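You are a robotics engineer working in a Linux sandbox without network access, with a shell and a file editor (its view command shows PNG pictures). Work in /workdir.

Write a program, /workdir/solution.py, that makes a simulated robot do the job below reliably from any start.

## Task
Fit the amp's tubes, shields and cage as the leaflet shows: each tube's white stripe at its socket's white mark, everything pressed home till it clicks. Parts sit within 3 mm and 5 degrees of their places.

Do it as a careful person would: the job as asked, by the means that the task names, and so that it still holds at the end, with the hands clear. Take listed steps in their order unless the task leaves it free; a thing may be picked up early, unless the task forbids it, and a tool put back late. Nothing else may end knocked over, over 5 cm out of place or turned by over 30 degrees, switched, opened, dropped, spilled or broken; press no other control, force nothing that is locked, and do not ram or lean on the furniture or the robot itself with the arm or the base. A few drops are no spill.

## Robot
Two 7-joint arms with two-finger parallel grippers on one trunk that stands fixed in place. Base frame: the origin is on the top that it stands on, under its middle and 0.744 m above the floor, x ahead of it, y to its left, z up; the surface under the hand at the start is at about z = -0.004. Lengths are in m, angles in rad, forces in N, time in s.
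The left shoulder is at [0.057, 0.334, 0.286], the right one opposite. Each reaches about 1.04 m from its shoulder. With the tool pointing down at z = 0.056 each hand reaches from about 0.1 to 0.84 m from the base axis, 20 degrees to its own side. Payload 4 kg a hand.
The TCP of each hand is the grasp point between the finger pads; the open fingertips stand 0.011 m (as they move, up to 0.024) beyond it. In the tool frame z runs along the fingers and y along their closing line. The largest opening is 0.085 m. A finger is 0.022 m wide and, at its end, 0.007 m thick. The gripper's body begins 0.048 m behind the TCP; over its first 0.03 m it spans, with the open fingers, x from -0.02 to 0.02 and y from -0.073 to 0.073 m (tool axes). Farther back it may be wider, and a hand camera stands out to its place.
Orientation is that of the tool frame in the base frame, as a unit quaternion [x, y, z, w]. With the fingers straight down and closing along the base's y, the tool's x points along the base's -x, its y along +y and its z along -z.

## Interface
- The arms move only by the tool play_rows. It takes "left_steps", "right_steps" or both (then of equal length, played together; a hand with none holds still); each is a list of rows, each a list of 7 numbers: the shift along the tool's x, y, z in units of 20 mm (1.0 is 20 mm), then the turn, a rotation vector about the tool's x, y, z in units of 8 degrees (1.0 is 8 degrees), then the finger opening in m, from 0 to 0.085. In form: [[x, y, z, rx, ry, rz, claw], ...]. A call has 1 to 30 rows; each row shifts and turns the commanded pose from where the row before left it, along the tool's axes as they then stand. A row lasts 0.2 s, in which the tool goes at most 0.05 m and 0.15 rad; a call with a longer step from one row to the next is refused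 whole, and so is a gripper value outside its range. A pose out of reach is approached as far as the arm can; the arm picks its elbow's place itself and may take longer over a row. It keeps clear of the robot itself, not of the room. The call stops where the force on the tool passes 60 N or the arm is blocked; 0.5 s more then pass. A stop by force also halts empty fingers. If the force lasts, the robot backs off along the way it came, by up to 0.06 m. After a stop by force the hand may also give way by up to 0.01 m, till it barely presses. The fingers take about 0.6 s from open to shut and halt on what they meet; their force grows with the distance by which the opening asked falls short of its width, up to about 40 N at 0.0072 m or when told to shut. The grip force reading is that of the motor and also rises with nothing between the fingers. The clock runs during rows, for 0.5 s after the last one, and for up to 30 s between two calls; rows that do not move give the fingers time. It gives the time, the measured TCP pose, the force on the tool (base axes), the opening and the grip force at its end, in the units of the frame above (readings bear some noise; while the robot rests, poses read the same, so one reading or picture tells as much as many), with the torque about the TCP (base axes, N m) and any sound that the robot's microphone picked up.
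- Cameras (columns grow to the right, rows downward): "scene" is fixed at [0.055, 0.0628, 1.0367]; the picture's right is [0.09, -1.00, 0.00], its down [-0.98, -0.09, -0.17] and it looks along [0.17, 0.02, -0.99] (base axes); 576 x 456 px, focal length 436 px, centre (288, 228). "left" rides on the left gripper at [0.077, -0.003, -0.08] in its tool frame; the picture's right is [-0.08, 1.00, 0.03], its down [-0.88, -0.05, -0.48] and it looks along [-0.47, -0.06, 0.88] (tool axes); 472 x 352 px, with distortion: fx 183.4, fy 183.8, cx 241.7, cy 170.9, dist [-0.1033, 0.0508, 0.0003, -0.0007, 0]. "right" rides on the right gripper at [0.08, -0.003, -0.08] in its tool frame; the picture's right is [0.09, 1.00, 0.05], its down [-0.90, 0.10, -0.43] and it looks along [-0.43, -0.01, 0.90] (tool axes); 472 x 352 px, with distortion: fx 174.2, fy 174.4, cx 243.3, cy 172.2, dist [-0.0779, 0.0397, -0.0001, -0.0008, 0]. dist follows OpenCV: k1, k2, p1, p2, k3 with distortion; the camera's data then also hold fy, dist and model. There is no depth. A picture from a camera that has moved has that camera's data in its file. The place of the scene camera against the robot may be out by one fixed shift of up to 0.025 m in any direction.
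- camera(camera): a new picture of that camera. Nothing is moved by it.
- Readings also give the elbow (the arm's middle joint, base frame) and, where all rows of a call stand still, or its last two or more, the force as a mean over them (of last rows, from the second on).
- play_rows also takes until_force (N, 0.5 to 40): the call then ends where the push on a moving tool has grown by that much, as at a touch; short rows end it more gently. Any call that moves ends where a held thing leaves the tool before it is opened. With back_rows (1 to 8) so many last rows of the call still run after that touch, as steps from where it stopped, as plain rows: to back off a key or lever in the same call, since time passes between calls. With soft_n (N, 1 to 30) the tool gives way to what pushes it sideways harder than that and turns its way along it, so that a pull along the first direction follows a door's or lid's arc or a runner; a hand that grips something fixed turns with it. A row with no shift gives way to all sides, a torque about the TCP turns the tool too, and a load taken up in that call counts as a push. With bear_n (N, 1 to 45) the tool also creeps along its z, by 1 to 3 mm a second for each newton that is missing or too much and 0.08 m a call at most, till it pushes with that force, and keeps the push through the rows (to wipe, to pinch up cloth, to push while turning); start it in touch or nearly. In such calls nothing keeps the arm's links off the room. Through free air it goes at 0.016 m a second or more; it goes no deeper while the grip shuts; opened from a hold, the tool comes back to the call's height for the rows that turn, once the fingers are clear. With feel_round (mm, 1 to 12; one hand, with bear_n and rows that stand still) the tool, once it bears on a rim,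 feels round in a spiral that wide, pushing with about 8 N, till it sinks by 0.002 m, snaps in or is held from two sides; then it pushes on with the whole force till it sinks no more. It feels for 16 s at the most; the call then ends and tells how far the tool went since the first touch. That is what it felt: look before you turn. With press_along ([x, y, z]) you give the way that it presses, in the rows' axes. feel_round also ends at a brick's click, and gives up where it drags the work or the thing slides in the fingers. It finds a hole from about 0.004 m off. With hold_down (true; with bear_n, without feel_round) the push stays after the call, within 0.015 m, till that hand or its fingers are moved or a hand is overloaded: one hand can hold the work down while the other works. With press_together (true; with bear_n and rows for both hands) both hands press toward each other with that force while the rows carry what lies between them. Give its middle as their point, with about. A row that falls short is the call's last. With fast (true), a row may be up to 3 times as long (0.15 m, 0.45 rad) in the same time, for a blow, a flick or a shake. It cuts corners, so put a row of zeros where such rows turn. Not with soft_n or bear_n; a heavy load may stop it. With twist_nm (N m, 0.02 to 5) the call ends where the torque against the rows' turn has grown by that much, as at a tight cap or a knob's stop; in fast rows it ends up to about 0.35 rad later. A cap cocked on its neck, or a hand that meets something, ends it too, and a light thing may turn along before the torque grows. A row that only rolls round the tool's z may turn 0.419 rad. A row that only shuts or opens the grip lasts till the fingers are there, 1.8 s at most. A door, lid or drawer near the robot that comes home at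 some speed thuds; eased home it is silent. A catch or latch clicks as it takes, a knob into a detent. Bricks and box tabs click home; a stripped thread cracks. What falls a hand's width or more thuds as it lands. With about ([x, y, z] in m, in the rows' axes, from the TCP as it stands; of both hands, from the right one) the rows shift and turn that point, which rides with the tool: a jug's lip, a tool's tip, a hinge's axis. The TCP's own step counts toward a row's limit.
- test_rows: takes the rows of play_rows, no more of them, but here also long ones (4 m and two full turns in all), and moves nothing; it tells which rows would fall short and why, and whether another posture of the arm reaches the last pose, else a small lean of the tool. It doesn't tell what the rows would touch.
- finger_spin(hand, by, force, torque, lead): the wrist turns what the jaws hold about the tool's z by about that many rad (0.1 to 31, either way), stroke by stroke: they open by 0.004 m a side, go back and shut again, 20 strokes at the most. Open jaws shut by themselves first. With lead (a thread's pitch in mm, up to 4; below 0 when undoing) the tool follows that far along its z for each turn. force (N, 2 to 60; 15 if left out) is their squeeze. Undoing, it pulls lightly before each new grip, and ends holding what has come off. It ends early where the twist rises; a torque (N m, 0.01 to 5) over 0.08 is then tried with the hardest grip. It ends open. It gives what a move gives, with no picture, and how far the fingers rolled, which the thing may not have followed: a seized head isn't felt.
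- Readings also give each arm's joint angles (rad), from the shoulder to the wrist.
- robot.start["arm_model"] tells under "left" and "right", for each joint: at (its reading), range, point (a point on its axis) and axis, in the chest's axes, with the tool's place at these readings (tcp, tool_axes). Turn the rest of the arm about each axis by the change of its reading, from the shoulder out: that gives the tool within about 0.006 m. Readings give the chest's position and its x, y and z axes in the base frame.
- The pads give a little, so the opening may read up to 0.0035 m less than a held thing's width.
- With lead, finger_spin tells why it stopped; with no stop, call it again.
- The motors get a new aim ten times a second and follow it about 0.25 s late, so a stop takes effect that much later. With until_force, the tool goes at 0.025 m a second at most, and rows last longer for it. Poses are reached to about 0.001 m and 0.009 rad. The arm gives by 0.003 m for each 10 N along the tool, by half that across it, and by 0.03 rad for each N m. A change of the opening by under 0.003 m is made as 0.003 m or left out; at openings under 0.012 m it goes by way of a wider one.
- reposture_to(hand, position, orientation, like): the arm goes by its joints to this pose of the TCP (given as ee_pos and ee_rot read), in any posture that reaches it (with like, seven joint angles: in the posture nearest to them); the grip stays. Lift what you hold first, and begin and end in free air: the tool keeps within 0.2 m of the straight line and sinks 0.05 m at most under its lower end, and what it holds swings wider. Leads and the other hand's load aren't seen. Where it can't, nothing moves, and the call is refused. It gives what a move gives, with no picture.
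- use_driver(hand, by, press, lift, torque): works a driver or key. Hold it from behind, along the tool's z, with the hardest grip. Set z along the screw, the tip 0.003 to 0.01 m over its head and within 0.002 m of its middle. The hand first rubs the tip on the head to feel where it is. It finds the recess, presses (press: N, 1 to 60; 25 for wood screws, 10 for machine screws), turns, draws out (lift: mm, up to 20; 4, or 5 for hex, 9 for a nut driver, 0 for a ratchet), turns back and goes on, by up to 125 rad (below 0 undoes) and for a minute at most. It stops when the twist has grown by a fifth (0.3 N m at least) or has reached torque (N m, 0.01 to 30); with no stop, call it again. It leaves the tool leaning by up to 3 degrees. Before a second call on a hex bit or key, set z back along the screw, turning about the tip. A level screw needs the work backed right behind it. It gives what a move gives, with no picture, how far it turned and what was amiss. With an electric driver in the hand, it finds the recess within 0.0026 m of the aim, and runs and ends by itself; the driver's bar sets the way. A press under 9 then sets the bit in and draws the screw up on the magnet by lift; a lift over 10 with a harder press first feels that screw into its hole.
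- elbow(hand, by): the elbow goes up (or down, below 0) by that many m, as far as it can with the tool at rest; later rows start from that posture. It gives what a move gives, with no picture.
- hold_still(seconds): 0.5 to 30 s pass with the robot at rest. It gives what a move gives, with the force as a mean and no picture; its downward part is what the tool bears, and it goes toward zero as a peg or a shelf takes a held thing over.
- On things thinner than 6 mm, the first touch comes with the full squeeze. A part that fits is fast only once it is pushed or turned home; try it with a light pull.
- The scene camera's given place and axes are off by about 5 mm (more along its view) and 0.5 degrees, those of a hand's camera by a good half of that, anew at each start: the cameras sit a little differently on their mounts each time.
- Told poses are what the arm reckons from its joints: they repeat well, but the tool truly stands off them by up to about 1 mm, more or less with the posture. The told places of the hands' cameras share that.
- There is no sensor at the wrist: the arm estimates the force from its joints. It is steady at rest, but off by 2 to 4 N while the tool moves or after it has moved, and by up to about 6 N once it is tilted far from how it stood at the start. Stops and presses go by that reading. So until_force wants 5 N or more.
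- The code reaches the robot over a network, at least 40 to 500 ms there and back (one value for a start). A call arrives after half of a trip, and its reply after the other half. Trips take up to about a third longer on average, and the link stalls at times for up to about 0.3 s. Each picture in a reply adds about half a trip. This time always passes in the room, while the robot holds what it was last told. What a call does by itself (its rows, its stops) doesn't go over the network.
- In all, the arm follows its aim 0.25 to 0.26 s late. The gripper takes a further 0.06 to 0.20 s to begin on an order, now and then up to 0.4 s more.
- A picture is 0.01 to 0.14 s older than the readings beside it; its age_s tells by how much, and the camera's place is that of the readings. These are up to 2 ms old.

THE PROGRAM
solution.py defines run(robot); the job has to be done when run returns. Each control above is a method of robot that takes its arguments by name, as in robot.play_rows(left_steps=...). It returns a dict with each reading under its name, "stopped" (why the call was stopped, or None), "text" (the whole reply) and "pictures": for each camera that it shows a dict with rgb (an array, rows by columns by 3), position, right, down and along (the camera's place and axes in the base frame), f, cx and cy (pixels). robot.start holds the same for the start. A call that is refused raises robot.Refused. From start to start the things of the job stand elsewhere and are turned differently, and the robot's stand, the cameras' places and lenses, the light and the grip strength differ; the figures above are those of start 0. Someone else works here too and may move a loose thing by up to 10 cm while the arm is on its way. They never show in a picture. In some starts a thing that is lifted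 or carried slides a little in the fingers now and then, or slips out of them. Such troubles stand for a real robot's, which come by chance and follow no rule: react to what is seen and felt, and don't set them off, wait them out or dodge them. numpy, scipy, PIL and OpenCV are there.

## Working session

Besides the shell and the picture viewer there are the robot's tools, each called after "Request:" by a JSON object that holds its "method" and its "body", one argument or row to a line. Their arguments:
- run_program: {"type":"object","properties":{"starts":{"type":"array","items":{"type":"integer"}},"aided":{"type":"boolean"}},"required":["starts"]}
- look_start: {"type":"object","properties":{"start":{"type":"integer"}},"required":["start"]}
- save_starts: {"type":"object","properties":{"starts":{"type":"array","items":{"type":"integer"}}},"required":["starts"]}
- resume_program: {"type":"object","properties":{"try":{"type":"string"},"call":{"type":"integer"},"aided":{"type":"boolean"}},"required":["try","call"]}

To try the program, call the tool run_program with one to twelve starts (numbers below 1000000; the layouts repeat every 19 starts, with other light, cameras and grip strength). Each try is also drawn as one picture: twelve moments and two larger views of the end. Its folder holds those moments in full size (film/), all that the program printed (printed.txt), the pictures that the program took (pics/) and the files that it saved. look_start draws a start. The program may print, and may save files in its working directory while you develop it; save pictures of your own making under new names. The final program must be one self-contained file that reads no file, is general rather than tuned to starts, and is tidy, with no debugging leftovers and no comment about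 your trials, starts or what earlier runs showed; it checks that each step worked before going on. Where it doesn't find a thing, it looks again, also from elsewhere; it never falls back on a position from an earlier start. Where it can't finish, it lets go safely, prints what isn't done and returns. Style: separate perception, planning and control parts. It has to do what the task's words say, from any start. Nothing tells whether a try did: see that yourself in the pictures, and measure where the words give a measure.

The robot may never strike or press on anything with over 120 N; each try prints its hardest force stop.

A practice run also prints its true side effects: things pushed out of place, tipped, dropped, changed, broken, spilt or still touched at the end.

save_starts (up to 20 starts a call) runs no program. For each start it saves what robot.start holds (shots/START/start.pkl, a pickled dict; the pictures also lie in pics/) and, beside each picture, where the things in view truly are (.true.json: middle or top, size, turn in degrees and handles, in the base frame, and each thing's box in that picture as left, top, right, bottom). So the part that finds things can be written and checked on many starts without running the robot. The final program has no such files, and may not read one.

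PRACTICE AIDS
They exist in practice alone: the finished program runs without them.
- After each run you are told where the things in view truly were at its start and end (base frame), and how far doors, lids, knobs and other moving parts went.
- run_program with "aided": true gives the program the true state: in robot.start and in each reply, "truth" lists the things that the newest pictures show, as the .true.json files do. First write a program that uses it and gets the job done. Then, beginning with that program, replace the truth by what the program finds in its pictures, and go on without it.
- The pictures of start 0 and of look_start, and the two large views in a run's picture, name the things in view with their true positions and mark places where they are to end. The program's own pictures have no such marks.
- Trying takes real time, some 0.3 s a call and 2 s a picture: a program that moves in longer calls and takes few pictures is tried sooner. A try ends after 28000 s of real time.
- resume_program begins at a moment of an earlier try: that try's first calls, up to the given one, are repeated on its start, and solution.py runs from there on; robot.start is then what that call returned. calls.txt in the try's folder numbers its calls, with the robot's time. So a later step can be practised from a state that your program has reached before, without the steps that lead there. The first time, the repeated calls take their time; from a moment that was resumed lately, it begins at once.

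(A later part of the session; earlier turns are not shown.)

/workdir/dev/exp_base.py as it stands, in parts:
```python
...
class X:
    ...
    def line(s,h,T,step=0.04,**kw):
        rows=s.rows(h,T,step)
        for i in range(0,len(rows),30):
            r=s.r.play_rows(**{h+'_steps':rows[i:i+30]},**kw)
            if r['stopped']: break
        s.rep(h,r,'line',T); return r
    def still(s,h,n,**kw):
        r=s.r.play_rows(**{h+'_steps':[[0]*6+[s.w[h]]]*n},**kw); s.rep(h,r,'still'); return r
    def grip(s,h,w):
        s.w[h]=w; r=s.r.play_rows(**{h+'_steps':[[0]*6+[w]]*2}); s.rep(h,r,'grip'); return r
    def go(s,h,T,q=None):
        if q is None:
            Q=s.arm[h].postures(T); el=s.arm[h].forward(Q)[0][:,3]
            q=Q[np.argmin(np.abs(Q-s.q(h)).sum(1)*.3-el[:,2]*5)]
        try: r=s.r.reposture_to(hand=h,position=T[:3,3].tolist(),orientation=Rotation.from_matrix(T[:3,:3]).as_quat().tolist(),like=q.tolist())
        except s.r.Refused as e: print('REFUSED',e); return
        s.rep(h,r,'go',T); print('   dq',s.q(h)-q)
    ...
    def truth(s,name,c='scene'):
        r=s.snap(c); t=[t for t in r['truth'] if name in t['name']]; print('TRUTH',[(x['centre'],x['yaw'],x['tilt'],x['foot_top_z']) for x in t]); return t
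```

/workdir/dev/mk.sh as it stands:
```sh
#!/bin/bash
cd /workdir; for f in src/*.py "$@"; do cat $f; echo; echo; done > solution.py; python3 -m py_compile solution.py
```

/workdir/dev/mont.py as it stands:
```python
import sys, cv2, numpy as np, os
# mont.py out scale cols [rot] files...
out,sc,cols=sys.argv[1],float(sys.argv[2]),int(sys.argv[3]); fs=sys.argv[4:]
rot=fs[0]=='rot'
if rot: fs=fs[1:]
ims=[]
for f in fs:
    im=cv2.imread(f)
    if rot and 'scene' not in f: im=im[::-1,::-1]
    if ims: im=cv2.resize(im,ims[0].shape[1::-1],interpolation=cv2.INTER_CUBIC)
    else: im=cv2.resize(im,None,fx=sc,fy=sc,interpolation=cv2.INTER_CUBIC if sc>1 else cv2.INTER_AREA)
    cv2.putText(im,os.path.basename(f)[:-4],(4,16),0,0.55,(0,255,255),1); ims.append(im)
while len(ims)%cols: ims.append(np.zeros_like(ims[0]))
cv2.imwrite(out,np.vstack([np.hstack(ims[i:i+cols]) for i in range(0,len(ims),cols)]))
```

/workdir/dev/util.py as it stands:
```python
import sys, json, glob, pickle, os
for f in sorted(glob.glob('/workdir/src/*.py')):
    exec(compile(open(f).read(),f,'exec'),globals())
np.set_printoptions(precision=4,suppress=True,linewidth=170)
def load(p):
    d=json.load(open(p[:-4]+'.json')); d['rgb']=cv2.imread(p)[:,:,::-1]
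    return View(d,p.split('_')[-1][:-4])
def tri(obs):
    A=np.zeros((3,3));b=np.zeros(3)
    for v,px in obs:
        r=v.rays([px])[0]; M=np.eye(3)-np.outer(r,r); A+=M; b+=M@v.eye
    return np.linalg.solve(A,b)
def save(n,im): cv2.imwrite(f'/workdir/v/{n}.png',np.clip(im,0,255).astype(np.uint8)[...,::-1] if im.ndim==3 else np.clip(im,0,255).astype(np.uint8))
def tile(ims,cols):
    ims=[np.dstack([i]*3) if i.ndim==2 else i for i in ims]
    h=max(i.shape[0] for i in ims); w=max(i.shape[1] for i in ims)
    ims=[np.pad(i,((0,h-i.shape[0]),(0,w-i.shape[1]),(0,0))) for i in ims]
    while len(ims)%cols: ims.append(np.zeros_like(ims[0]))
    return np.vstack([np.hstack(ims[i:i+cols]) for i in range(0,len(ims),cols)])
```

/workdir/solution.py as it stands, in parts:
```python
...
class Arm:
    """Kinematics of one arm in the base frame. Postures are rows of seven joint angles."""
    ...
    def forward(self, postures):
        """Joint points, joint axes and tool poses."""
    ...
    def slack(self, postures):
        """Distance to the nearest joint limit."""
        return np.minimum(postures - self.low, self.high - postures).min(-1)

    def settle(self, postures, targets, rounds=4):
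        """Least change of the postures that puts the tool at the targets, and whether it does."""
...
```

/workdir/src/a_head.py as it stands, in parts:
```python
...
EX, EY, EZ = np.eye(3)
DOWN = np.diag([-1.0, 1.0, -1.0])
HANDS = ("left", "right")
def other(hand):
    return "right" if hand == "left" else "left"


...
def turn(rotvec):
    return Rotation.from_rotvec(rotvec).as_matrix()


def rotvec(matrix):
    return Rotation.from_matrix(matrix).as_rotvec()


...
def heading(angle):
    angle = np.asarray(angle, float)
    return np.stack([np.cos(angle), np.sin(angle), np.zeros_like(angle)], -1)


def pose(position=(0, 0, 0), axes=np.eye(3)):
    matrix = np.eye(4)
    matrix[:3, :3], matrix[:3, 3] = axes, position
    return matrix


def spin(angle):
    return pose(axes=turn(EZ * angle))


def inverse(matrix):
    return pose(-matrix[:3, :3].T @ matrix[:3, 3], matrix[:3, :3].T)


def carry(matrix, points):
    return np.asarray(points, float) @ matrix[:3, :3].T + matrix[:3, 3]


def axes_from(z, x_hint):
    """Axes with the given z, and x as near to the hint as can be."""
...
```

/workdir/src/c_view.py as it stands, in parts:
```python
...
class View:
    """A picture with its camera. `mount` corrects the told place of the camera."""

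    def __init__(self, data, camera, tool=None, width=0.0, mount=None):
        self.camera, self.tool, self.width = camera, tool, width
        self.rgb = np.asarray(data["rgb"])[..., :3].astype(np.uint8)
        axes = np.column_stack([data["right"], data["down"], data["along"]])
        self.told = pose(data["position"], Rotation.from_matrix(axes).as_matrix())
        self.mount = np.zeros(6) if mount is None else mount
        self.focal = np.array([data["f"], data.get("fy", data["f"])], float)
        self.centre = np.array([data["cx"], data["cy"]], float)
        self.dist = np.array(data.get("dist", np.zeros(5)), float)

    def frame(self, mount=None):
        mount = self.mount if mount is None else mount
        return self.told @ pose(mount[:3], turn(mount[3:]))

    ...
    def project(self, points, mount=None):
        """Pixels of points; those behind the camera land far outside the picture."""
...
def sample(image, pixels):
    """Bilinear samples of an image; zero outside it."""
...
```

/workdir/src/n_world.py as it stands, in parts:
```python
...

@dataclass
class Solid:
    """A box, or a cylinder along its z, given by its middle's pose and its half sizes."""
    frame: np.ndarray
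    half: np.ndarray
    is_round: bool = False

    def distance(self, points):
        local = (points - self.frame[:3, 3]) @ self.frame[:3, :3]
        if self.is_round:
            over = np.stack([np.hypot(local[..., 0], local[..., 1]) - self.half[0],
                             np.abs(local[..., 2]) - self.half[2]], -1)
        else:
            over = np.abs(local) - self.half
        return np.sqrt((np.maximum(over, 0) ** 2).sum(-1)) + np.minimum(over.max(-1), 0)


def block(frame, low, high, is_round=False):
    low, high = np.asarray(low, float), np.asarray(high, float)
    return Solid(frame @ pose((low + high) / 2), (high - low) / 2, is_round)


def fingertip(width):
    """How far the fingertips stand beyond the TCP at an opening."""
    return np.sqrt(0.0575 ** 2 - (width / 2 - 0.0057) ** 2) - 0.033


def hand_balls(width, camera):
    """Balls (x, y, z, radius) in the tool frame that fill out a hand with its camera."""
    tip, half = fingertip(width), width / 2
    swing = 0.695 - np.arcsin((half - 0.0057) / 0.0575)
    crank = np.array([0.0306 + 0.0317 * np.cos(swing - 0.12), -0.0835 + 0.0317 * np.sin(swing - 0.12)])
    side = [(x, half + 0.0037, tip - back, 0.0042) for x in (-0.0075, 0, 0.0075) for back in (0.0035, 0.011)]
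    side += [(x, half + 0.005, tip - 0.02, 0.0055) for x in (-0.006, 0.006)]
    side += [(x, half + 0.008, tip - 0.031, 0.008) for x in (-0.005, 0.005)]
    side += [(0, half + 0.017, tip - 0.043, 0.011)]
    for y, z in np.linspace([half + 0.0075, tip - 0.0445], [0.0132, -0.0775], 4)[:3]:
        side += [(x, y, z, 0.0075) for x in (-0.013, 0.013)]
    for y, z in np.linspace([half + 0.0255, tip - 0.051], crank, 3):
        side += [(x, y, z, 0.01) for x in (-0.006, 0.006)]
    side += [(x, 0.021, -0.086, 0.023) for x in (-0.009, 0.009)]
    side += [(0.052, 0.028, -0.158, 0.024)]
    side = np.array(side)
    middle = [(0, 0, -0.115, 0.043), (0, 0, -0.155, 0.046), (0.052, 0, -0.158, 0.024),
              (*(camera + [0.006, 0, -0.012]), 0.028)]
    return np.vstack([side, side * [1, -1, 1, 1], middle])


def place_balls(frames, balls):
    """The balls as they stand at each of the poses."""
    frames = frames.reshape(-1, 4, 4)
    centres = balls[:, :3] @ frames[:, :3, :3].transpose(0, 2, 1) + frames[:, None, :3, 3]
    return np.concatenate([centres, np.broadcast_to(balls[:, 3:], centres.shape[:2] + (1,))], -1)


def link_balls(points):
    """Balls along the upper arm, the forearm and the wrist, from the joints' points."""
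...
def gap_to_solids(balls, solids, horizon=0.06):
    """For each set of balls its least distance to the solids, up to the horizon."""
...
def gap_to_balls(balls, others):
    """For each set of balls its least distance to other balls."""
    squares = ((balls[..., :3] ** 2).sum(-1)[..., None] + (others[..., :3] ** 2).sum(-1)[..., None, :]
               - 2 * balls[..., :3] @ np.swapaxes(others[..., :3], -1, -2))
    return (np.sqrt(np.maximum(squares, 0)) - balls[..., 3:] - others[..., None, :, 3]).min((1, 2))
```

```bash
cd /workdir; P=runs/006_start0/pics; python3 dev/mont.py v/a.png 1.3 3 rot $(ls $P/*right.png | sed -n 2,9p) $(ls $P/*left.png | sed -n 2p)
```

```text
(no output)
```

View /workdir/v/a.png

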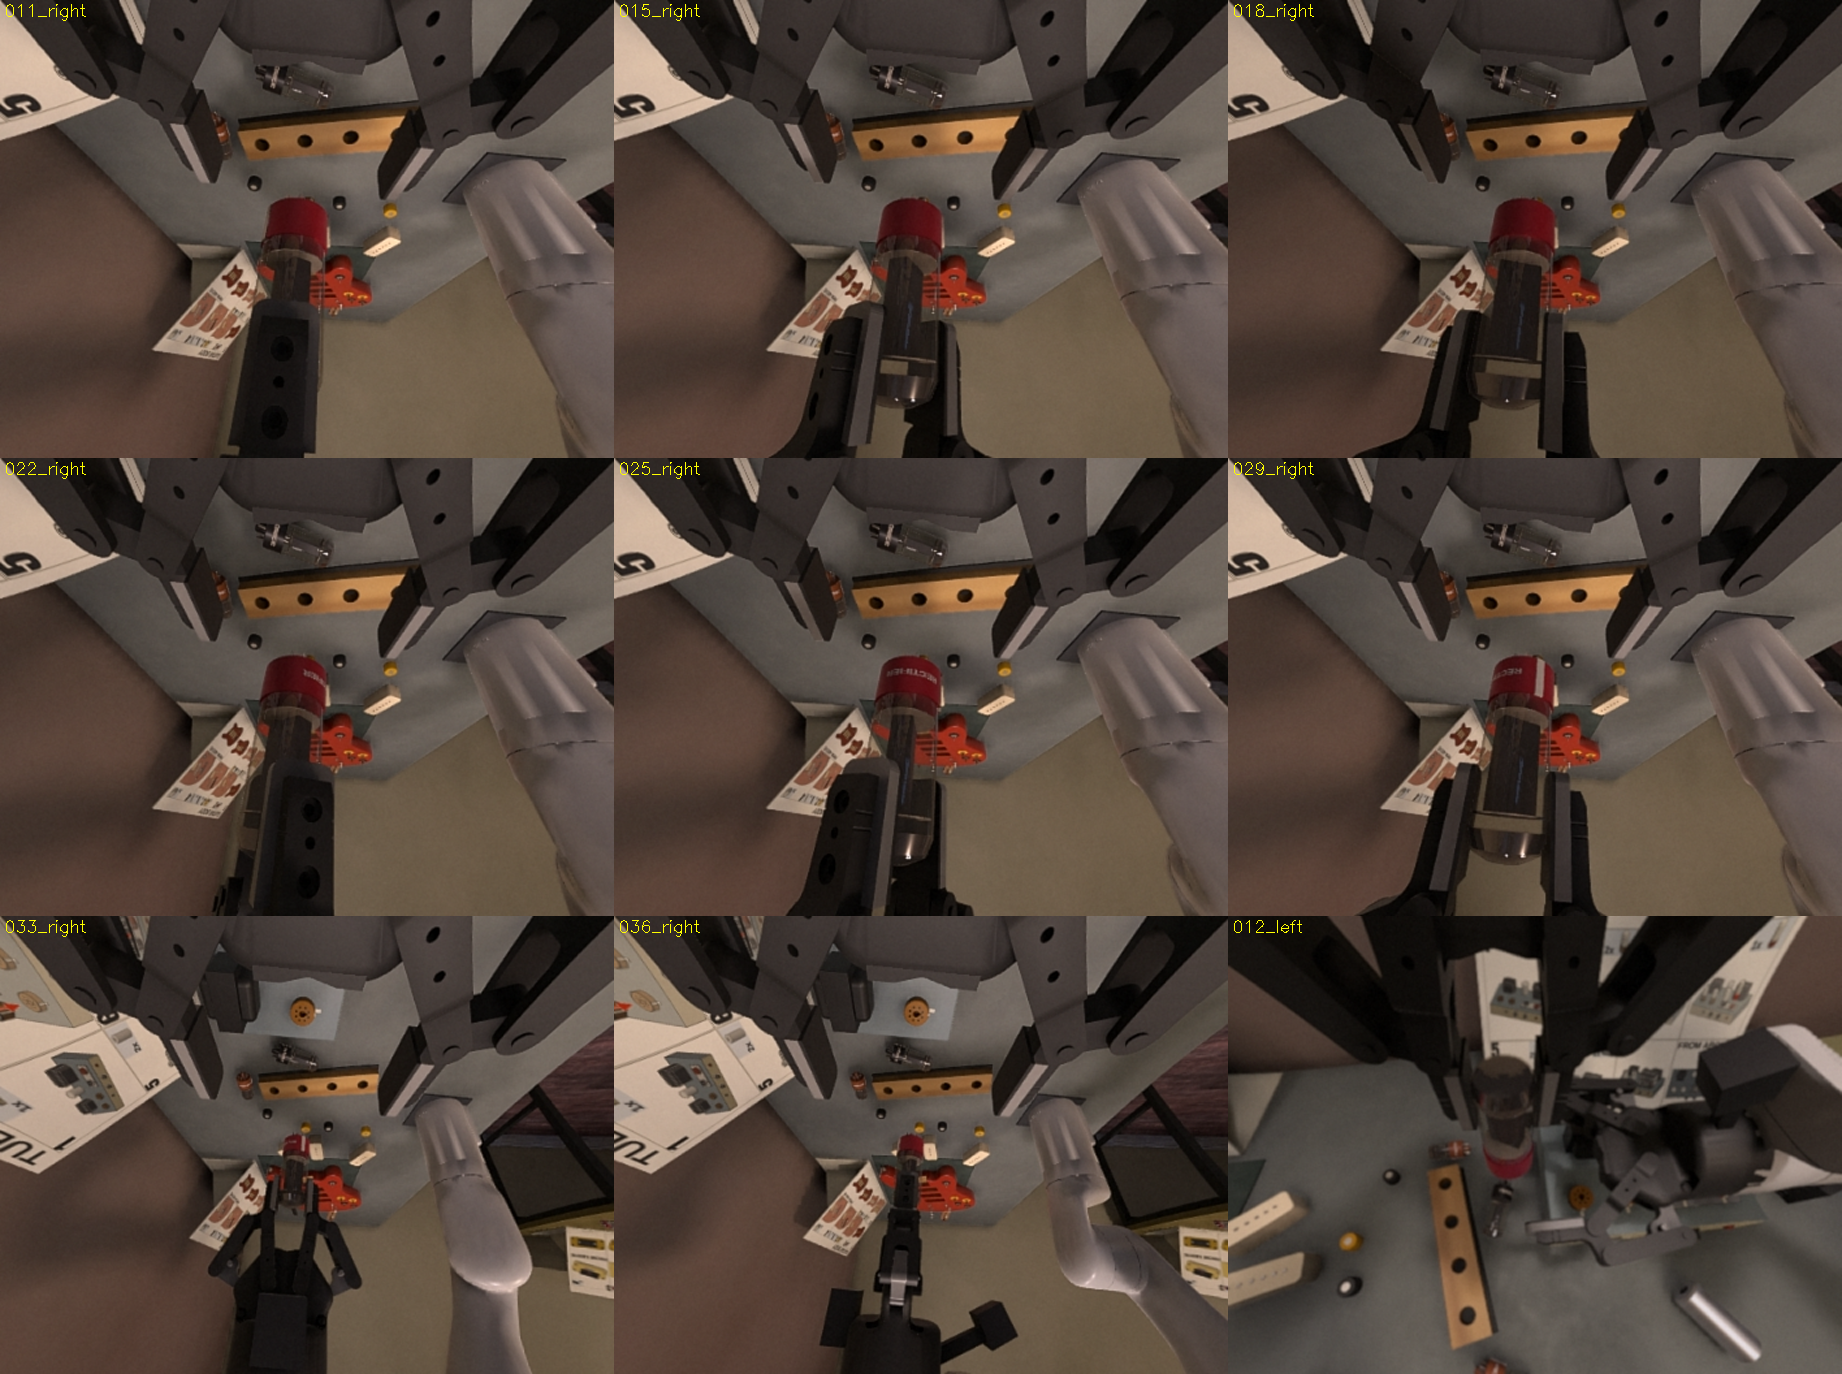

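```bash
cd /workdir; cat > dev/m2.py <<'E'
from util import *
P='/workdir/runs/006_start0/pics/'
ims=[]
for n,T,ax in (('033',pose([.3604,.1998,.2695],DOWN)@spin(-np.radians(270)),1),('036',pose([.36,.2,.27],DOWN),0)):
    v=load(P+n+'_right.png')
    u,z=np.meshgrid(np.arange(-.12,.12,.0003),np.arange(-.16,.1,.0003))
    pts=np.zeros(u.shape+(3,)); pts[...,ax]=u; pts[...,2]=z
    im=(255*(sample(v.rgb,v.project(carry(T,pts)))/255)**.6).astype(np.uint8)
    for b in hand_balls(.0288,np.array([.077,0,-.08])):
        cv2.circle(im,(int((b[ax]+.12)/.0003),int((b[2]+.16)/.0003)),int(b[3]/.0003),(0,255,0),1)
    ims.append(im)
save('a',tile(ims,2))
E
cd dev; python3 m2.py; cd ..; tail -4 runs/006_start0/calls.txt
cat > dev/e1.py <<'E'
def run(robot):
    print(list(robot.start))
    x=X(robot)
    S=spin(-np.radians(208))
    x.go('left',pose([0.36,0.2,0.27],DOWN)@S)
    x.go('left',pose([0.368,-0.075,0.18],DOWN)@S)
    x.line('left',pose([0.368,-0.075,0.155],DOWN)@S)
    x.truth('rect')
    x.line('left',pose([0.368,-0.075,0.12],DOWN)@S,step=0.002,until_force=6)
    x.truth('rect')
    x.still('left',10,bear_n=30,feel_round=4)
    x.truth('rect')
    x.still('left',10,bear_n=40)
    x.truth('rect')
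    x.grip('left',0.05)
    x.line('left',pose([0.368,-0.075,0.22],DOWN)@S)
    x.truth('rect','left')
E
dev/mk.sh dev/exp_base.py dev/e1.py
```

```text
28 41.4 s camera
29 45.1 s reposture_to
30 45.3 s camera
31 52.3 s reposture_to
```

View /workdir/v/a.png

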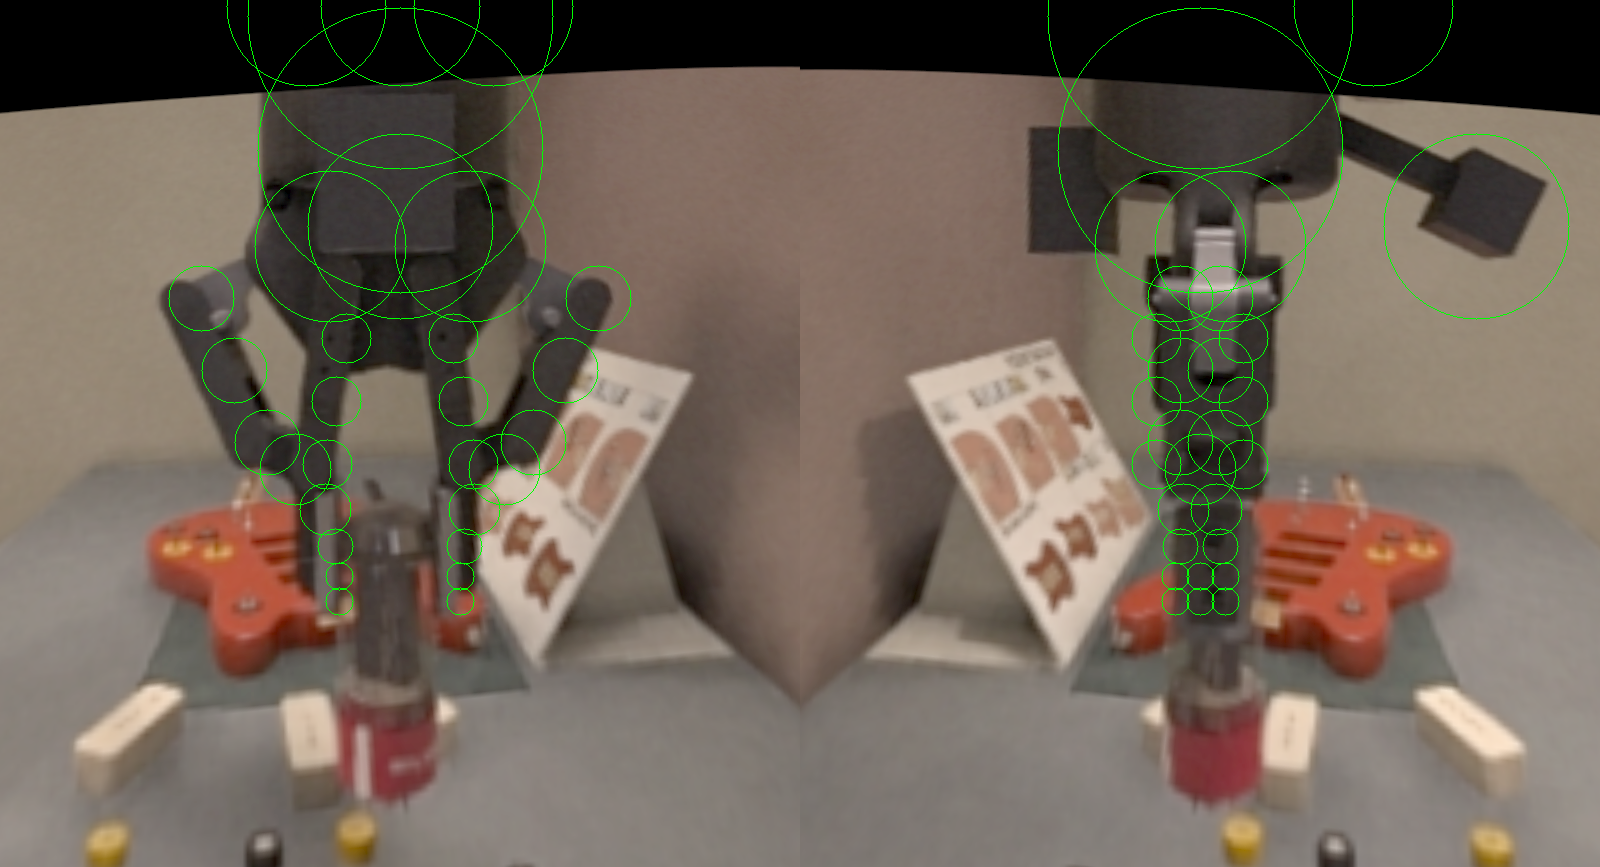

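Request:
{"method": "resume_program", "body": {
  "try": "runs/006_start0",
  "call": 31,
  "aided": true
}}

```text
start 0: the program ran to its end; ended at 80 s after 13 calls; force stops 0; side effects: none; picture: runs/007_start0/film.png
truly, at the start (base frame, m): preamp tube middle [0.184, 0.22, 0.01], turned -36.0 degrees; preamp tube middle [0.474, 0.296, 0.01], turned 171.0 degrees; power tube middle [0.377, 0.22, 0.011], turned -109.0 degrees; rectifier tube middle [0.305, 0.272, 0.052], turned 63.0 degrees; tube shield middle [0.223, -0.033, 0.014], turned 39.0 degrees; tube shield middle [0.166, -0.234, 0.014], turned -9.0 degrees; tube cage middle [0.417, -0.272, 0.021], turned 110.0 degrees; black tone knob middle [0.437, 0.385, 0.004], turned -61.0 degrees; amp chassis middle [0.394, 0.014, 0.057], turned -90.0 degrees; tube holder middle [0.332, 0.278, 0.007], turned -78.0 degrees; gold volume knob middle [0.343, 0.424, 0.004], turned -95.0 degrees; leaflet middle [0.619, 0.025, 0.126], turned -90.0 degrees; black tone knob middle [0.288, 0.412, 0.004], turned -110.0 degrees; soapbar pickup middle [0.376, 0.541, 0.011], turned 41.0 degrees; soapbar pickup middle [0.307, 0.501, 0.011], turned 13.0 degrees
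truly, at the end (base frame, m): preamp tube middle [0.184, 0.22, 0.01], turned -36.0 degrees; preamp tube middle [0.474, 0.296, 0.01], turned 171.0 degrees; power tube middle [0.377, 0.22, 0.011], turned -109.0 degrees; rectifier tube middle [0.368, -0.076, 0.102], turned -90.0 degrees; tube shield middle [0.223, -0.033, 0.014], turned 39.0 degrees; tube shield middle [0.166, -0.234, 0.014], turned -9.0 degrees; tube cage middle [0.417, -0.272, 0.021], turned 110.0 degrees; amp chassis middle [0.394, 0.014, 0.057], turned -90.0 degrees; leaflet middle [0.619, 0.025, 0.126], turned -90.0 degrees; tube holder middle [0.332, 0.278, 0.007], turned -78.0 degrees; patch plug middle [0.254, -0.618, 0.003], turned -84.0 degrees
s', 'arm_model']
go l 60.3 [0.3607, 0.2004, 0.2696] err [ 0.8 -0.   0.4] [ 0.06 -0.22  0.09] F [0.2, 0.1, -1.4] M [-0.18, 0.0, 0.13] w 0.0288 40.3 None [] 
   dq [-0.0054 -0.0129  0.01   -0.001  -0.0135  0.0096  0.0216]
go l 63.0 [0.3679, -0.075, 0.1798] err [-0.1 -0.   0.2] [ 0.    0.   -0.02] F [-0.4, 0.6, -0.6] M [-0.18, 0.18, 0.02] w 0.0288 39.8 None [] 
   dq [ 0.0416 -0.0251  0.0837  0.0006 -0.0572  0.0251  0.0428]
line l 63.9 [0.3681, -0.0745, 0.1544] err [ 0.3 -0.4  0.6] [ 0.    0.   -0.13] F [0.5, -0.1, 0.0] M [-0.11, -0.03, 0.21] w 0.0288 39.9 None [] 
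TRUTH [([0.368, -0.074, 0.116], -89.0, 0, [0.071, 0.162])]
line l 67.2 [0.3684, -0.0754, 0.1416] err [  0.2   0.5 -21.6] [-0.44 -0.11 -0.02] F [-0.1, 0.1, 0.8] M [-0.3, 0.09, 0.19] w 0.0288 39.6 stopped in row 11 (left hand): the force on the tool changed by as much as was asked; the commanded pose now lies on the row's line, as far along as the tool got ["stopped in row 11 (left hand): the force on the tool changed by as much as was asked; the commanded pose now lies on the row's line, as far along as the tool got"] {'stopped in row 11 (left hand)': "the force on the tool changed by as much as was asked; the commanded pose now lies on the row's line, as far along as the tool got"}
TRUTH [([0.369, -0.076, 0.103], -89.0, 1, [0.057, 0.149])]
still l 73.2 [0.368, -0.0762, 0.1404]  F [0.4, 0.5, -0.6] M [-0.16, 0.03, 0.03] w 0.0288 39.8 stopped in row 10 (left hand): it sank and bears again, or is held from two sides; the commanded pose is now the measured one ['the left tool went since the first touch: [-0.0001, -0.0006, -0.001]', 'heard: snap', 'stopped in row 10 (left hand): it sank and bears again, or is held from two sides; the commanded pose is now the measured one'] {'the left tool went since the first touch': [-0.0001, -0.0006, -0.001], 'heard': 'snap', 'stopped in row 10 (left hand)': 'it sank and bears again, or is held from two sides; the commanded pose is now the measured one'}
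TRUTH [([0.369, -0.076, 0.102], -90.0, 0, [0.056, 0.148])]
still l 76.3 [0.3681, -0.0763, 0.1403]  F [-9.0, 9.8, 39.6] M [0.34, 0.31, 0.0] w 0.0288 39.8 None [] 
TRUTH [([0.369, -0.076, 0.102], -90.0, 0, [0.056, 0.148])]
grip l 78.5 [0.368, -0.0762, 0.1403]  F [-0.2, 0.5, -0.9] M [-0.03, 0.03, 0.11] w 0.0497 0.1 None [] 
line l 79.8 [0.3681, -0.0758, 0.1984] err [-0.3  0.8 21.6] [ 0.03  0.36 -0.35] F [0.7, -0.2, 0.3] M [-0.2, 0.01, 0.13] w 0.0497 0.0 None [] 
TRUTH [([0.368, -0.076, 0.102], -90.0, 0, [0.056, 0.148])]
```

```bash
cd /workdir; cat > dev/e1.py <<'E'
def run(robot):
    x=X(robot)
    S=spin(-np.radians(207))
    x.go('left',pose([0.36,0.2,0.27],DOWN)@S)
    rep=x.rep; x.rep=lambda h,r,*a: x.st.update(r)
    for dx,dy,a in ((0,0,4),(0,0,8),(0,0,14),(0,0,22),(0,0,45),(1.5,0,0),(0,1.5,0),(0,-2.5,0),(-2.5,0,0),(0,4,0)):
        T=pose([0.368+dx/1e3,-0.0762+dy/1e3,0.16],DOWN)@S@spin(np.radians(a))
        x.go('left',T)
        r=x.line('left',T@pose([0,0,0.0175]),step=0.0015,until_force=8)
        print(dx,dy,a,'->',r['left_ee_pos'],r['left_ft_force'],r['left_wrist_torque'],bool(r['stopped']),r.get('heard'),end=' ')
        x.truth('rect')
        x.line('left',x.T('left')@pose([0,0,-0.02]),step=0.01)
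    x.rep=rep
    T=pose([0.368,-0.0762,0.16],DOWN)@S
    x.go('left',T);x.truth('rect')
    r=x.line('left',T@pose([0,0,0.018]),step=0.0015,until_force=8)
    for f in (5,10,15,20,25,30):
        if x.still('left',5,bear_n=f).get('heard'): break
    r=robot.play_rows(left_steps=[[0,0,-.01,0,0,0,0]]); x.rep('left',r,'tiny')
    x.grip('left',0.05)
    r=robot.play_rows(left_steps=[[0,0,-1,0,0,0,0.05]]*2); x.rep('left',r,'up40')
    x.still('left',5)
E
dev/mk.sh dev/exp_base.py dev/e1.py
```

```text
(no output)
```

Request:
{"method": "resume_program", "body": {
  "try": "runs/006_start0",
  "call": 31,
  "aided": true
}}

```text
start 0: the program ran to its end; ended at 135 s after 50 calls; force stops 0; side effects: the hand isn't clear of amp rectifier; picture: runs/008_start0/film.png
truly, at the start (base frame, m): preamp tube middle [0.184, 0.22, 0.01], turned -36.0 degrees; preamp tube middle [0.474, 0.296, 0.01], turned 171.0 degrees; power tube middle [0.377, 0.22, 0.011], turned -109.0 degrees; rectifier tube middle [0.305, 0.272, 0.052], turned 63.0 degrees; tube shield middle [0.223, -0.033, 0.014], turned 39.0 degrees; tube shield middle [0.166, -0.234, 0.014], turned -9.0 degrees; tube cage middle [0.417, -0.272, 0.021], turned 110.0 degrees; black tone knob middle [0.437, 0.385, 0.004], turned -61.0 degrees; amp chassis middle [0.394, 0.014, 0.057], turned -90.0 degrees; tube holder middle [0.332, 0.278, 0.007], turned -78.0 degrees; gold volume knob middle [0.343, 0.424, 0.004], turned -95.0 degrees; leaflet middle [0.619, 0.025, 0.126], turned -90.0 degrees; black tone knob middle [0.288, 0.412, 0.004], turned -110.0 degrees; soapbar pickup middle [0.376, 0.541, 0.011], turned 41.0 degrees; soapbar pickup middle [0.307, 0.501, 0.011], turned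 13.0 degrees
truly, at the end (base frame, m): preamp tube middle [0.184, 0.22, 0.01], turned -36.0 degrees; preamp tube middle [0.474, 0.296, 0.01], turned 171.0 degrees; power tube middle [0.377, 0.22, 0.011], turned -109.0 degrees; rectifier tube middle [0.368, -0.076, 0.102], turned -91.0 degrees; tube shield middle [0.223, -0.033, 0.014], turned 39.0 degrees; tube shield middle [0.166, -0.234, 0.014], turned -9.0 degrees; tube cage middle [0.417, -0.272, 0.021], turned 110.0 degrees; amp chassis middle [0.394, 0.014, 0.057], turned -90.0 degrees; leaflet middle [0.619, 0.025, 0.126], turned -90.0 degrees; tube holder middle [0.332, 0.278, 0.007], turned -78.0 degrees; patch plug middle [0.254, -0.618, 0.003], turned -84.0 degrees
0008  0.0115  0.0007 -0.0054  0.0033  0.0048]
0 0 22 -> [0.3683, -0.0761, 0.1483] [-0.1, 0.5, 1.4] [-0.06, 0.05, 0.09] True None TRUTH [([0.369, -0.076, 0.11], -112.0, 0, [0.064, 0.156])]
   dq [-0.0069  0.0042 -0.0165 -0.0013  0.0136 -0.0047 -0.0116]
0 0 45 -> [0.3683, -0.076, 0.1486] [-0.4, 1.3, 0.1] [-0.17, -0.03, 0.1] True None TRUTH [([0.369, -0.076, 0.11], -135.0, 0, [0.064, 0.156])]
   dq [ 0.0411 -0.0264  0.0859  0.0011 -0.0617  0.0269  0.0464]
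1.5 0 0 -> [0.369, -0.0761, 0.1433] [-2.8, -0.1, 0.0] [-0.28, 0.15, 0.15] False None TRUTH [([0.369, -0.076, 0.105], -90.0, 0, [0.059, 0.15])]
   dq [ 0.052  -0.0308  0.1007  0.     -0.0681  0.0302  0.0504]
0 1.5 0 -> [0.3689, -0.0753, 0.1429] [1.1, -0.3, 0.4] [-0.5, -0.33, 0.16] False None TRUTH [([0.369, -0.075, 0.104], -91.0, 2, [0.058, 0.151])]
   dq [ 0.0407 -0.0297  0.0916 -0.0058 -0.067   0.0352  0.0531]
0 -2.5 0 -> [0.3682, -0.0791, 0.1513] [-0.4, 0.5, 0.5] [-0.05, -0.01, -0.02] True None TRUTH [([0.369, -0.079, 0.113], -91.0, 1, [0.067, 0.159])]
   dq [ 0.0428 -0.0213  0.0792  0.0038 -0.054   0.0186  0.0417]
-2.5 0 0 -> [0.3662, -0.0762, 0.1512] [0.5, -0.3, -0.1] [-0.03, -0.06, 0.29] True None TRUTH [([0.366, -0.076, 0.113], -91.0, 1, [0.067, 0.159])]
   dq [ 0.0436 -0.031   0.0937 -0.0026 -0.0676  0.0332  0.0529]
0 4 0 -> [0.3676, -0.0729, 0.1512] [-0.3, -0.2, -0.4] [-0.06, -0.05, 0.14] True None TRUTH [([0.368, -0.073, 0.113], -91.0, 1, [0.067, 0.159])]
go l 121.7 [0.3681, -0.0759, 0.1602] err [ 0.2 -0.2 -0.2] [-0.03  0.11  0.04] F [0.5, -0.1, -2.1] M [-0.08, 0.28, 0.16] w 0.0288 39.3 None [] 
   dq [ 0.0403 -0.0239  0.0795  0.0006 -0.0544  0.0243  0.0407]
TRUTH [([0.368, -0.076, 0.122], -91.0, 1, [0.075, 0.168])]
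line l 125.4 [0.3685, -0.0757, 0.142] err [ 0.7 -0.2  0. ] [-0.03  0.11  0.04] F [1.1, 0.0, -1.8] M [-0.11, -0.37, 0.28] w 0.0288 39.8 None [] 
still l 127.1 [0.3685, -0.0758, 0.1415]  F [0.9, 1.3, 5.4] M [0.04, -0.26, 0.3] w 0.0288 39.9 None [] 
still l 128.8 [0.3682, -0.0765, 0.1403]  F [-1.9, 3.4, 10.6] M [0.11, -0.28, 0.28] w 0.0288 39.8 None ['heard: snap'] {'heard': 'snap'}
tiny l 129.7 [0.368, -0.0766, 0.1403]  F [-0.9, 3.1, 9.0] M [-0.02, -0.29, 0.32] w 0.0288 39.3 None [] 
grip l 131.6 [0.3679, -0.0766, 0.1402]  F [0.3, 0.2, -0.6] M [-0.05, -0.01, 0.27] w 0.0497 0.1 None [] 
up40 l 132.7 [0.3682, -0.0759, 0.1754]  F [-0.1, 0.0, -1.7] M [-0.2, 0.1, 0.02] w 0.0497 0.0 None [] 
still l 134.4 [0.3684, -0.0757, 0.175]  F [-0.2, -0.1, -1.5] M [-0.17, 0.09, 0.02] w 0.0497 0.1 None []
```

```bash
cd /workdir; cut -c1-200 runs/008_start0/printed.txt | head -16
```

```text
go l 60.3 [0.3599, 0.2, 0.2696] err [-0.1 -0.   0.4] [ 0.14 -0.08  0.04] F [0.2, 0.1, -1.2] M [-0.16, 0.02, 0.09] w 0.0288 40.3 None [] 
   dq [ 0.0036 -0.0179  0.022  -0.     -0.0185  0.0106  0.0231]
   dq [ 0.0352 -0.0239  0.0725 -0.0024 -0.0534  0.0263  0.0359]
0 0 4 -> [0.3681, -0.0758, 0.1434] [0.6, -1.0, 0.8] [-0.22, 0.19, 0.14] False None TRUTH [([0.369, -0.076, 0.105], -94.0, 0, [0.059, 0.151])]
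   dq [ 0.0282 -0.0169  0.0535 -0.0014 -0.0374  0.0163  0.0251]
0 0 8 -> [0.3679, -0.0764, 0.1426] [0.4, 0.4, -0.5] [-0.16, 0.17, 0.12] False None TRUTH [([0.368, -0.076, 0.104], -98.0, 0, [0.058, 0.15])]
   dq [ 0.0262 -0.0138  0.0485  0.0006 -0.0334  0.0143  0.0204]
0 0 14 -> [0.3681, -0.0764, 0.1418] [0.6, -0.3, 1.4] [-0.25, 0.13, 0.16] False None TRUTH [([0.368, -0.076, 0.104], -105.0, 0, [0.058, 0.149])]
   dq [ 0.0072 -0.0008  0.0115  0.0007 -0.0054  0.0033  0.0048]
0 0 22 -> [0.3683, -0.0761, 0.1483] [-0.1, 0.5, 1.4] [-0.06, 0.05, 0.09] True None TRUTH [([0.369, -0.076, 0.11], -112.0, 0, [0.064, 0.156])]
   dq [-0.0069  0.0042 -0.0165 -0.0013  0.0136 -0.0047 -0.0116]
0 0 45 -> [0.3683, -0.076, 0.1486] [-0.4, 1.3, 0.1] [-0.17, -0.03, 0.1] True None TRUTH [([0.369, -0.076, 0.11], -135.0, 0, [0.064, 0.156])]
   dq [ 0.0411 -0.0264  0.0859  0.0011 -0.0617  0.0269  0.0464]
1.5 0 0 -> [0.369, -0.0761, 0.1433] [-2.8, -0.1, 0.0] [-0.28, 0.15, 0.15] False None TRUTH [([0.369, -0.076, 0.105], -90.0, 0, [0.059, 0.15])]
   dq [ 0.052  -0.0308  0.1007  0.     -0.0681  0.0302  0.0504]
0 1.5 0 -> [0.3689, -0.0753, 0.1429] [1.1, -0.3, 0.4] [-0.5, -0.33, 0.16] False None TRUTH [([0.369, -0.075, 0.104], -91.0, 2, [0.058, 0.151])]
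```

```bash
cd /workdir
python3 - <<'E'
import re
p='/workdir/src/n_world.py'; s=open(p).read()
s=s.replace("    side += [(0.052, 0.028, -0.158, 0.024)]\n","    side += [(0.052, 0.028, -0.158, 0.024), (-0.04, 0.008, -0.1, 0.022)]\n").replace("[0.006, 0, -0.012]), 0.028)","[0.006, 0, -0.014]), 0.026)")
s+='''

@dataclass
class Stance:
    """How an arm stands: its posture, its opening and the balls of its load in the tool frame."""
    arm: Arm
    camera: np.ndarray
    posture: np.ndarray
    width: float
    load: np.ndarray = field(default_factory=lambda: np.empty((0, 4)))

    def hand(self):
        return np.vstack([hand_balls(self.width, self.camera[:3, 3]), self.load])

    def balls(self):
        points, _, tools = self.arm.forward(self.posture)
        return np.vstack([link_balls(points)[0], place_balls(tools, self.hand())[0]])

    def column(self):
        return block(pose(self.arm.shoulder), (-0.052, -0.052, -0.4), (0.052, 0.052, 0), True)


class Mover:
    """Plans for one arm among the solids, while the other arm stands still."""

    MARGIN = 0.015
    WEIGHTS = np.array([1.0, 1.2, 0.8, 1.0, 0.6, 0.6, 0.25])

    def __init__(self, stance, partner, solids, partner_balls=None):
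        self.stance, self.arm, self.solids = stance, stance.arm, solids
        self.columns = [stance.column(), partner.column()]
        self.hand = stance.hand()
        self.others = partner.balls() if partner_balls is None else partner_balls
        self.random = np.random.default_rng(0)

    def arm_gaps(self, postures):
        """Clearance of the links, and of the hand from its own arm."""
        points, _, tools = self.arm.forward(postures)
        links, hand = link_balls(points), place_balls(tools, self.hand)
        gaps = [gap_to_solids(links[:, 1:], self.solids), gap_to_solids(links[:, 8:], self.columns),
                gap_to_solids(hand, self.columns), gap_to_balls(hand, links[:, :7])]
        if len(self.others):
            gaps.append(gap_to_balls(links, self.others))
        return np.min(gaps, axis=0)

    def hand_gaps(self, tools):
        hand = place_balls(tools, self.hand)
        gaps = gap_to_solids(hand, self.solids + self.columns)
        return np.minimum(gaps, gap_to_balls(hand, self.others)) if len(self.others) else gaps

    def gaps(self, postures):
        return np.minimum(self.arm_gaps(postures), self.hand_gaps(self.arm.forward(postures)[2]))

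    def effort(self, postures):
        """Joint travel from the present posture, with a surcharge on awkward postures."""
        travel = np.linalg.norm((postures - self.stance.posture) * self.WEIGHTS, axis=1)
        twisted = np.maximum(np.abs(postures[:, [0, 2, 4]]) - [1.6, 2.0, 1.9], 0).sum(1)
        cramped = np.maximum(0.25 - self.arm.slack(postures), 0)
        return travel + 1.5 * twisted + 4 * cramped + 0.5 * np.maximum(np.abs(postures[:, 1]) - 1.1, 0)

    def options(self, tool, margin=MARGIN):
        """Clear postures for a tool pose and their efforts, the best first."""
        postures = self.arm.postures(tool)
        if not len(postures):
            return postures, np.empty(0)
        gaps = self.arm_gaps(postures)
        efforts = self.effort(postures) + 20 * np.maximum(0.045 - gaps, 0)
        order = [i for i in np.argsort(efforts) if gaps[i] > margin]
        return postures[order], efforts[order]

    def follow(self, posture, tools, margin=0.008):
        """The posture after straight moves through the tool poses; None if the arm can't follow."""
        trail = []
        for tool in tools:
            for step in interpolate(self.arm.forward(posture)[2][0], tool, 0.03, 0.3):
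                (posture,), (reached,) = self.arm.settle(posture, step, 3)
                if not reached or self.arm.slack(posture) < 0.05:
                    return None
                trail.append(posture)
        return posture if self.arm_gaps(np.array(trail)).min() > margin else None

    def _between(self, a, b):
        return np.linspace(a, b, int(np.abs((b - a) * self.WEIGHTS).sum() / 0.05) + 3)

    def route(self, goal):
        """Postures that lead to the goal by straight joint moves; None if none are found."""
        start = self.stance.posture
        ends = np.array([start, goal])
        end_gaps = self.gaps(ends) - 0.001

        def is_clear(a, b):
            postures = self._between(a, b)
            away = np.linalg.norm((postures[:, None] - ends) * self.WEIGHTS, axis=-1)
            needed = np.minimum(0.022, (end_gaps + 0.03 * away).min(1))
            return all((self.gaps(postures[i::3]) > needed[i::3]).all() for i in range(3))

        path = [start, goal] if is_clear(start, goal) else self._search(start, goal, is_clear)
        if path is None:
            return None
        path = self._shorten(path, is_clear)
        return [posture for a, b in zip(path, path[1:]) for posture in self._legs(a, b)]

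    def _search(self, start, goal, is_clear):
        """Grows a tree of clear moves from each end until the two meet."""
        trees = [[[start]], [[goal]]]
        for attempt in range(500):
            grown, facing = trees[attempt % 2], trees[1 - attempt % 2]
            branch = grown[self.random.integers(len(grown)) if attempt > 12 else 0]
            if attempt < 6 or attempt % 3 == 0:
                shift = self.random.normal(0, 0.01 * min(attempt, 7), 3) + EZ * (0.06 + 0.04 * (attempt // 2 % 3))
                tool = pose(shift) @ self.arm.forward(branch[-1])[2][0]
                new = self.arm.settle(branch[-1], tool)[0][0]
            else:
                pull = self.random.uniform(0, 0.7, 7) * (facing[0][0] - branch[-1])
                new = branch[-1] + pull + self.random.normal(0, 0.25, 7)
            new = np.clip(new, self.arm.low + 0.1, self.arm.high - 0.1)
            if new[3] < 0.4 or min(abs(new[1]), abs(new[5])) < 0.15 or not is_clear(branch[-1], new):
                continue
            grown.append(branch + [new])
            for twig in sorted(facing, key=lambda b: np.linalg.norm((b[-1] - new) * self.WEIGHTS))[:3]:
                if is_clear(new, twig[-1]):
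                    path = grown[-1] + twig[::-1]
                    return path[::-1] if attempt % 2 else path
        return None

    @staticmethod
    def _shorten(path, is_clear):
        kept = [0]
        while kept[-1] < len(path) - 1:
            here = kept[-1]
            kept.append(next(i for i in range(len(path) - 1, here, -1)
                             if i == here + 1 or is_clear(path[here], path[i])))
        return [path[i] for i in kept]

    def _legs(self, a, b):
        """Splits a joint move until the tool keeps near the straight line on each leg."""
        trace = self.arm.forward(np.linspace(a, b, 13))[2][:, :3, 3]
        bulge = np.linalg.norm(trace - np.linspace(trace[0], trace[-1], 13), axis=1).max()
        if bulge < 0.12 and trace[:, 2].min() > min(trace[0, 2], trace[-1, 2]) - 0.03:
            return [b]
        return self._legs(a, (a + b) / 2) + self._legs((a + b) / 2, b)

    def viewpoints(self, target, offsets):
        """Tool poses and postures that put the camera at one of the offsets from the target.

        Earlier offsets are preferred. The target shows in the half that the fingers leave free.
        """
        sight = self.stance.camera @ pose(axes=turn(EX * 0.2))
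        found = []
        for rank, offset in enumerate(offsets):
            eye = pose(target + offset, axes_from(-np.asarray(offset), EY))
            tools = np.array([eye @ spin(roll) @ inverse(sight) for roll in np.radians(np.arange(0, 360, 30))])
            for tool in tools[self.hand_gaps(tools) > self.MARGIN]:
                postures, efforts = self.options(tool)
                if len(postures):
                    found.append((efforts[0] + 0.6 * rank, tool, postures[0]))
            if found and min(f[0] for f in found) < 0.6 * rank + 1.6:
                break
        return [(tool, posture) for _, tool, posture in sorted(found, key=lambda f: f[0])]
'''
open(p,'w').write(s)
p='/workdir/src/a_head.py'; s=open(p).read()
s+='''

def interpolate(start, end, step, swing):
    """Evenly spaced poses after `start` up to `end`, at most a step and a swing apart."""
    shift, twist = end[:3, 3] - start[:3, 3], rotvec(start[:3, :3].T @ end[:3, :3])
    count = max(1, int(np.ceil(max(np.linalg.norm(shift) / step, np.linalg.norm(twist) / swing))))
    return [pose(start[:3, 3] + shift * share, start[:3, :3] @ turn(twist * share))
            for share in np.arange(1, count + 1) / count]


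def bearing(azimuth, elevation):
    return np.cos(elevation) * heading(azimuth) + np.sin(elevation) * EZ
'''
open(p,'w').write(s)
E
cat > src/r_body.py <<'E'
# ======================================================================================
# Control: the robot
# ======================================================================================

OPEN = 0.085


class Setback(Exception):
    """A step did not work; the caller may look again and repeat it."""


class Body:
    """The robot's readings and its basic moves."""

    def __init__(self, robot):
        self.robot, self.readings = robot, dict(robot.start)
        chest = pose(self.readings["chest position"], np.array(self.readings["chest axes"]).T)
        self.arms = {hand: Arm(self.readings["arm_model"][hand], chest) for hand in HANDS}
        self.cameras = {hand: inverse(self.tool(hand)) @ View(self.readings["pictures"][hand], hand).told
                        for hand in HANDS}
        self.mounts = {camera: np.zeros(6) for camera in HANDS + ("scene",)}
        self.aims = {hand: self.tool(hand) for hand in HANDS}
        self.openings = {hand: OPEN for hand in HANDS}
        self.loads = {hand: np.empty((0, 4)) for hand in HANDS}
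        self.sounds = []

    def tool(self, hand):
        return pose(self.readings[hand + "_ee_pos"], Rotation.from_quat(self.readings[hand + "_ee_rot"]).as_matrix())

    def posture(self, hand):
        return np.array(self.readings[hand + "_joint angles"])

    def width(self, hand):
        return float(np.clip(self.readings[hand + "_width"], 0, OPEN))

    def force(self, hand):
        return np.array(self.readings[hand + "_ft_force"])

    def stance(self, hand):
        return Stance(self.arms[hand], self.cameras[hand], self.posture(hand), self.width(hand), self.loads[hand])

    def mover(self, hand, solids):
        return Mover(self.stance(hand), self.stance(other(hand)), solids)

    def _take_in(self, reply):
        self.readings.update(reply)
        if reply.get("heard"):
            self.sounds.append(str(reply["heard"]))
        return reply["stopped"]

    def picture(self, camera):
        data = self.robot.camera(camera=camera)["pictures"][camera]
        view = View(data, camera, self.mounts[camera])
        view.tools = {hand: self.tool(hand) for hand in HANDS}
        view.blockers = np.vstack([replace(self.stance(hand), load=np.empty((0, 4))).balls() for hand in HANDS])
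        return view

    def play(self, hand, aims, **options):
        """Leads the tool through the poses, one a row. Tells why it stopped early, if it did."""
        for first in range(0, len(aims), 30):
            rows, before = [], self.aims[hand]
            for aim in aims[first:first + 30]:
                step, before = inverse(before) @ aim, aim
                rows.append([*(step[:3, 3] / 0.02).tolist(), *(np.degrees(rotvec(step[:3, :3])) / 8).tolist(),
                             float(self.openings[hand])])
            stopped = self._take_in(self.robot.play_rows(**{hand + "_steps": rows}, **options))
            self.aims[hand] = self.tool(hand) if stopped else before
            if stopped:
                return stopped
        return None

    def glide(self, hand, target, step=0.025, swing=0.12, **options):
        return self.play(hand, interpolate(self.aims[hand], target, step, swing), **options)

    def grip(self, hand, opening):
        self.openings[hand] = float(np.clip(opening, 0, OPEN))
        self.play(hand, [self.aims[hand]] * 2)
        return self.width(hand)

    def travel(self, hand, tool, posture, solids):
        """Goes by the joints to a tool pose along a clear route."""
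        route = self.mover(hand, solids).route(posture)
        if route is None:
            raise Setback(f"no clear route for the {hand} arm")
        tools = list(self.arms[hand].forward(np.array(route))[2][:-1]) + [tool]
        for like, aim in zip(route, tools):
            try:
                stopped = self._take_in(self.robot.reposture_to(
                    hand=hand, position=aim[:3, 3].tolist(), like=like.tolist(),
                    orientation=Rotation.from_matrix(aim[:3, :3]).as_quat().tolist()))
            except self.robot.Refused as refusal:
                raise Setback(f"the {hand} arm refused a move: {refusal}") from None
            self.aims[hand] = self.tool(hand) if stopped else aim
            if stopped:
                raise Setback(f"the {hand} arm was stopped: {stopped}")
            if np.abs(self.posture(hand) - like).max() > 0.6:
                raise Setback(f"the {hand} arm took another posture than planned")

    def look(self, hand, target, offsets, solids):
        """A picture of the target from one of the offsets; None if the arm gets to none."""
        for tool, posture in self.mover(hand, solids).viewpoints(np.asarray(target, float), offsets)[:3]:
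            try:
                self.travel(hand, tool, posture, solids)
            except Setback as setback:
                print(f"Looking from elsewhere: {setback}")
                continue
            return self.picture(hand)
        return None
E
python3 - <<'E'
p='/workdir/src/c_view.py'; s=open(p).read()
s=s.replace("""camera, tool=None, width=0.0, mount=None):
        self.camera, self.tool, self.width = camera, tool, width
""","""camera, mount=None):
        self.camera, self.tools, self.blockers = camera, {}, np.empty((0, 4))
""")
open(p,'w').write(s)
E
cat > dev/m3.py <<'E'
from util import *
# pole / wall / leaflet geometry from side-looking scene cameras
ims=[]
for s in (5,6,8,9,24,27):
    d=pickle.load(open(f'/workdir/shots/{s}/start.pkl','rb'))
    v=View(d['pictures']['scene'],'scene'); print(s,v.eye)
    x,z=np.meshgrid(np.arange(-.3,.8,.002),np.arange(.7,-.05,-.002))
    im=(255*(sample(v.rgb,v.project(np.stack([x,0*x,z],-1)))/255)**.6).astype(np.uint8)
    for a in np.arange(-.3,.8,.1):
        for b in np.arange(0,.7,.1): cv2.circle(im,(int((a+.3)/.002),int((.7-b)/.002)),2,(255,0,0) if abs(a)<.01 else (0,255,0),-1)
    ims.append(im)
save('a',tile(ims,3))
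E
cd dev; python3 m3.py
```

```text
5 [-0.0016  0.9045  0.4518]
6 [-0.046  -1.2404  0.4301]
8 [ 0.0965 -0.8887  0.426 ]
9 [-0.2187  1.1203  0.4703]
24 [-0.1554  0.18    1.4125]
27 [-0.1999  1.0571  0.5535]
```

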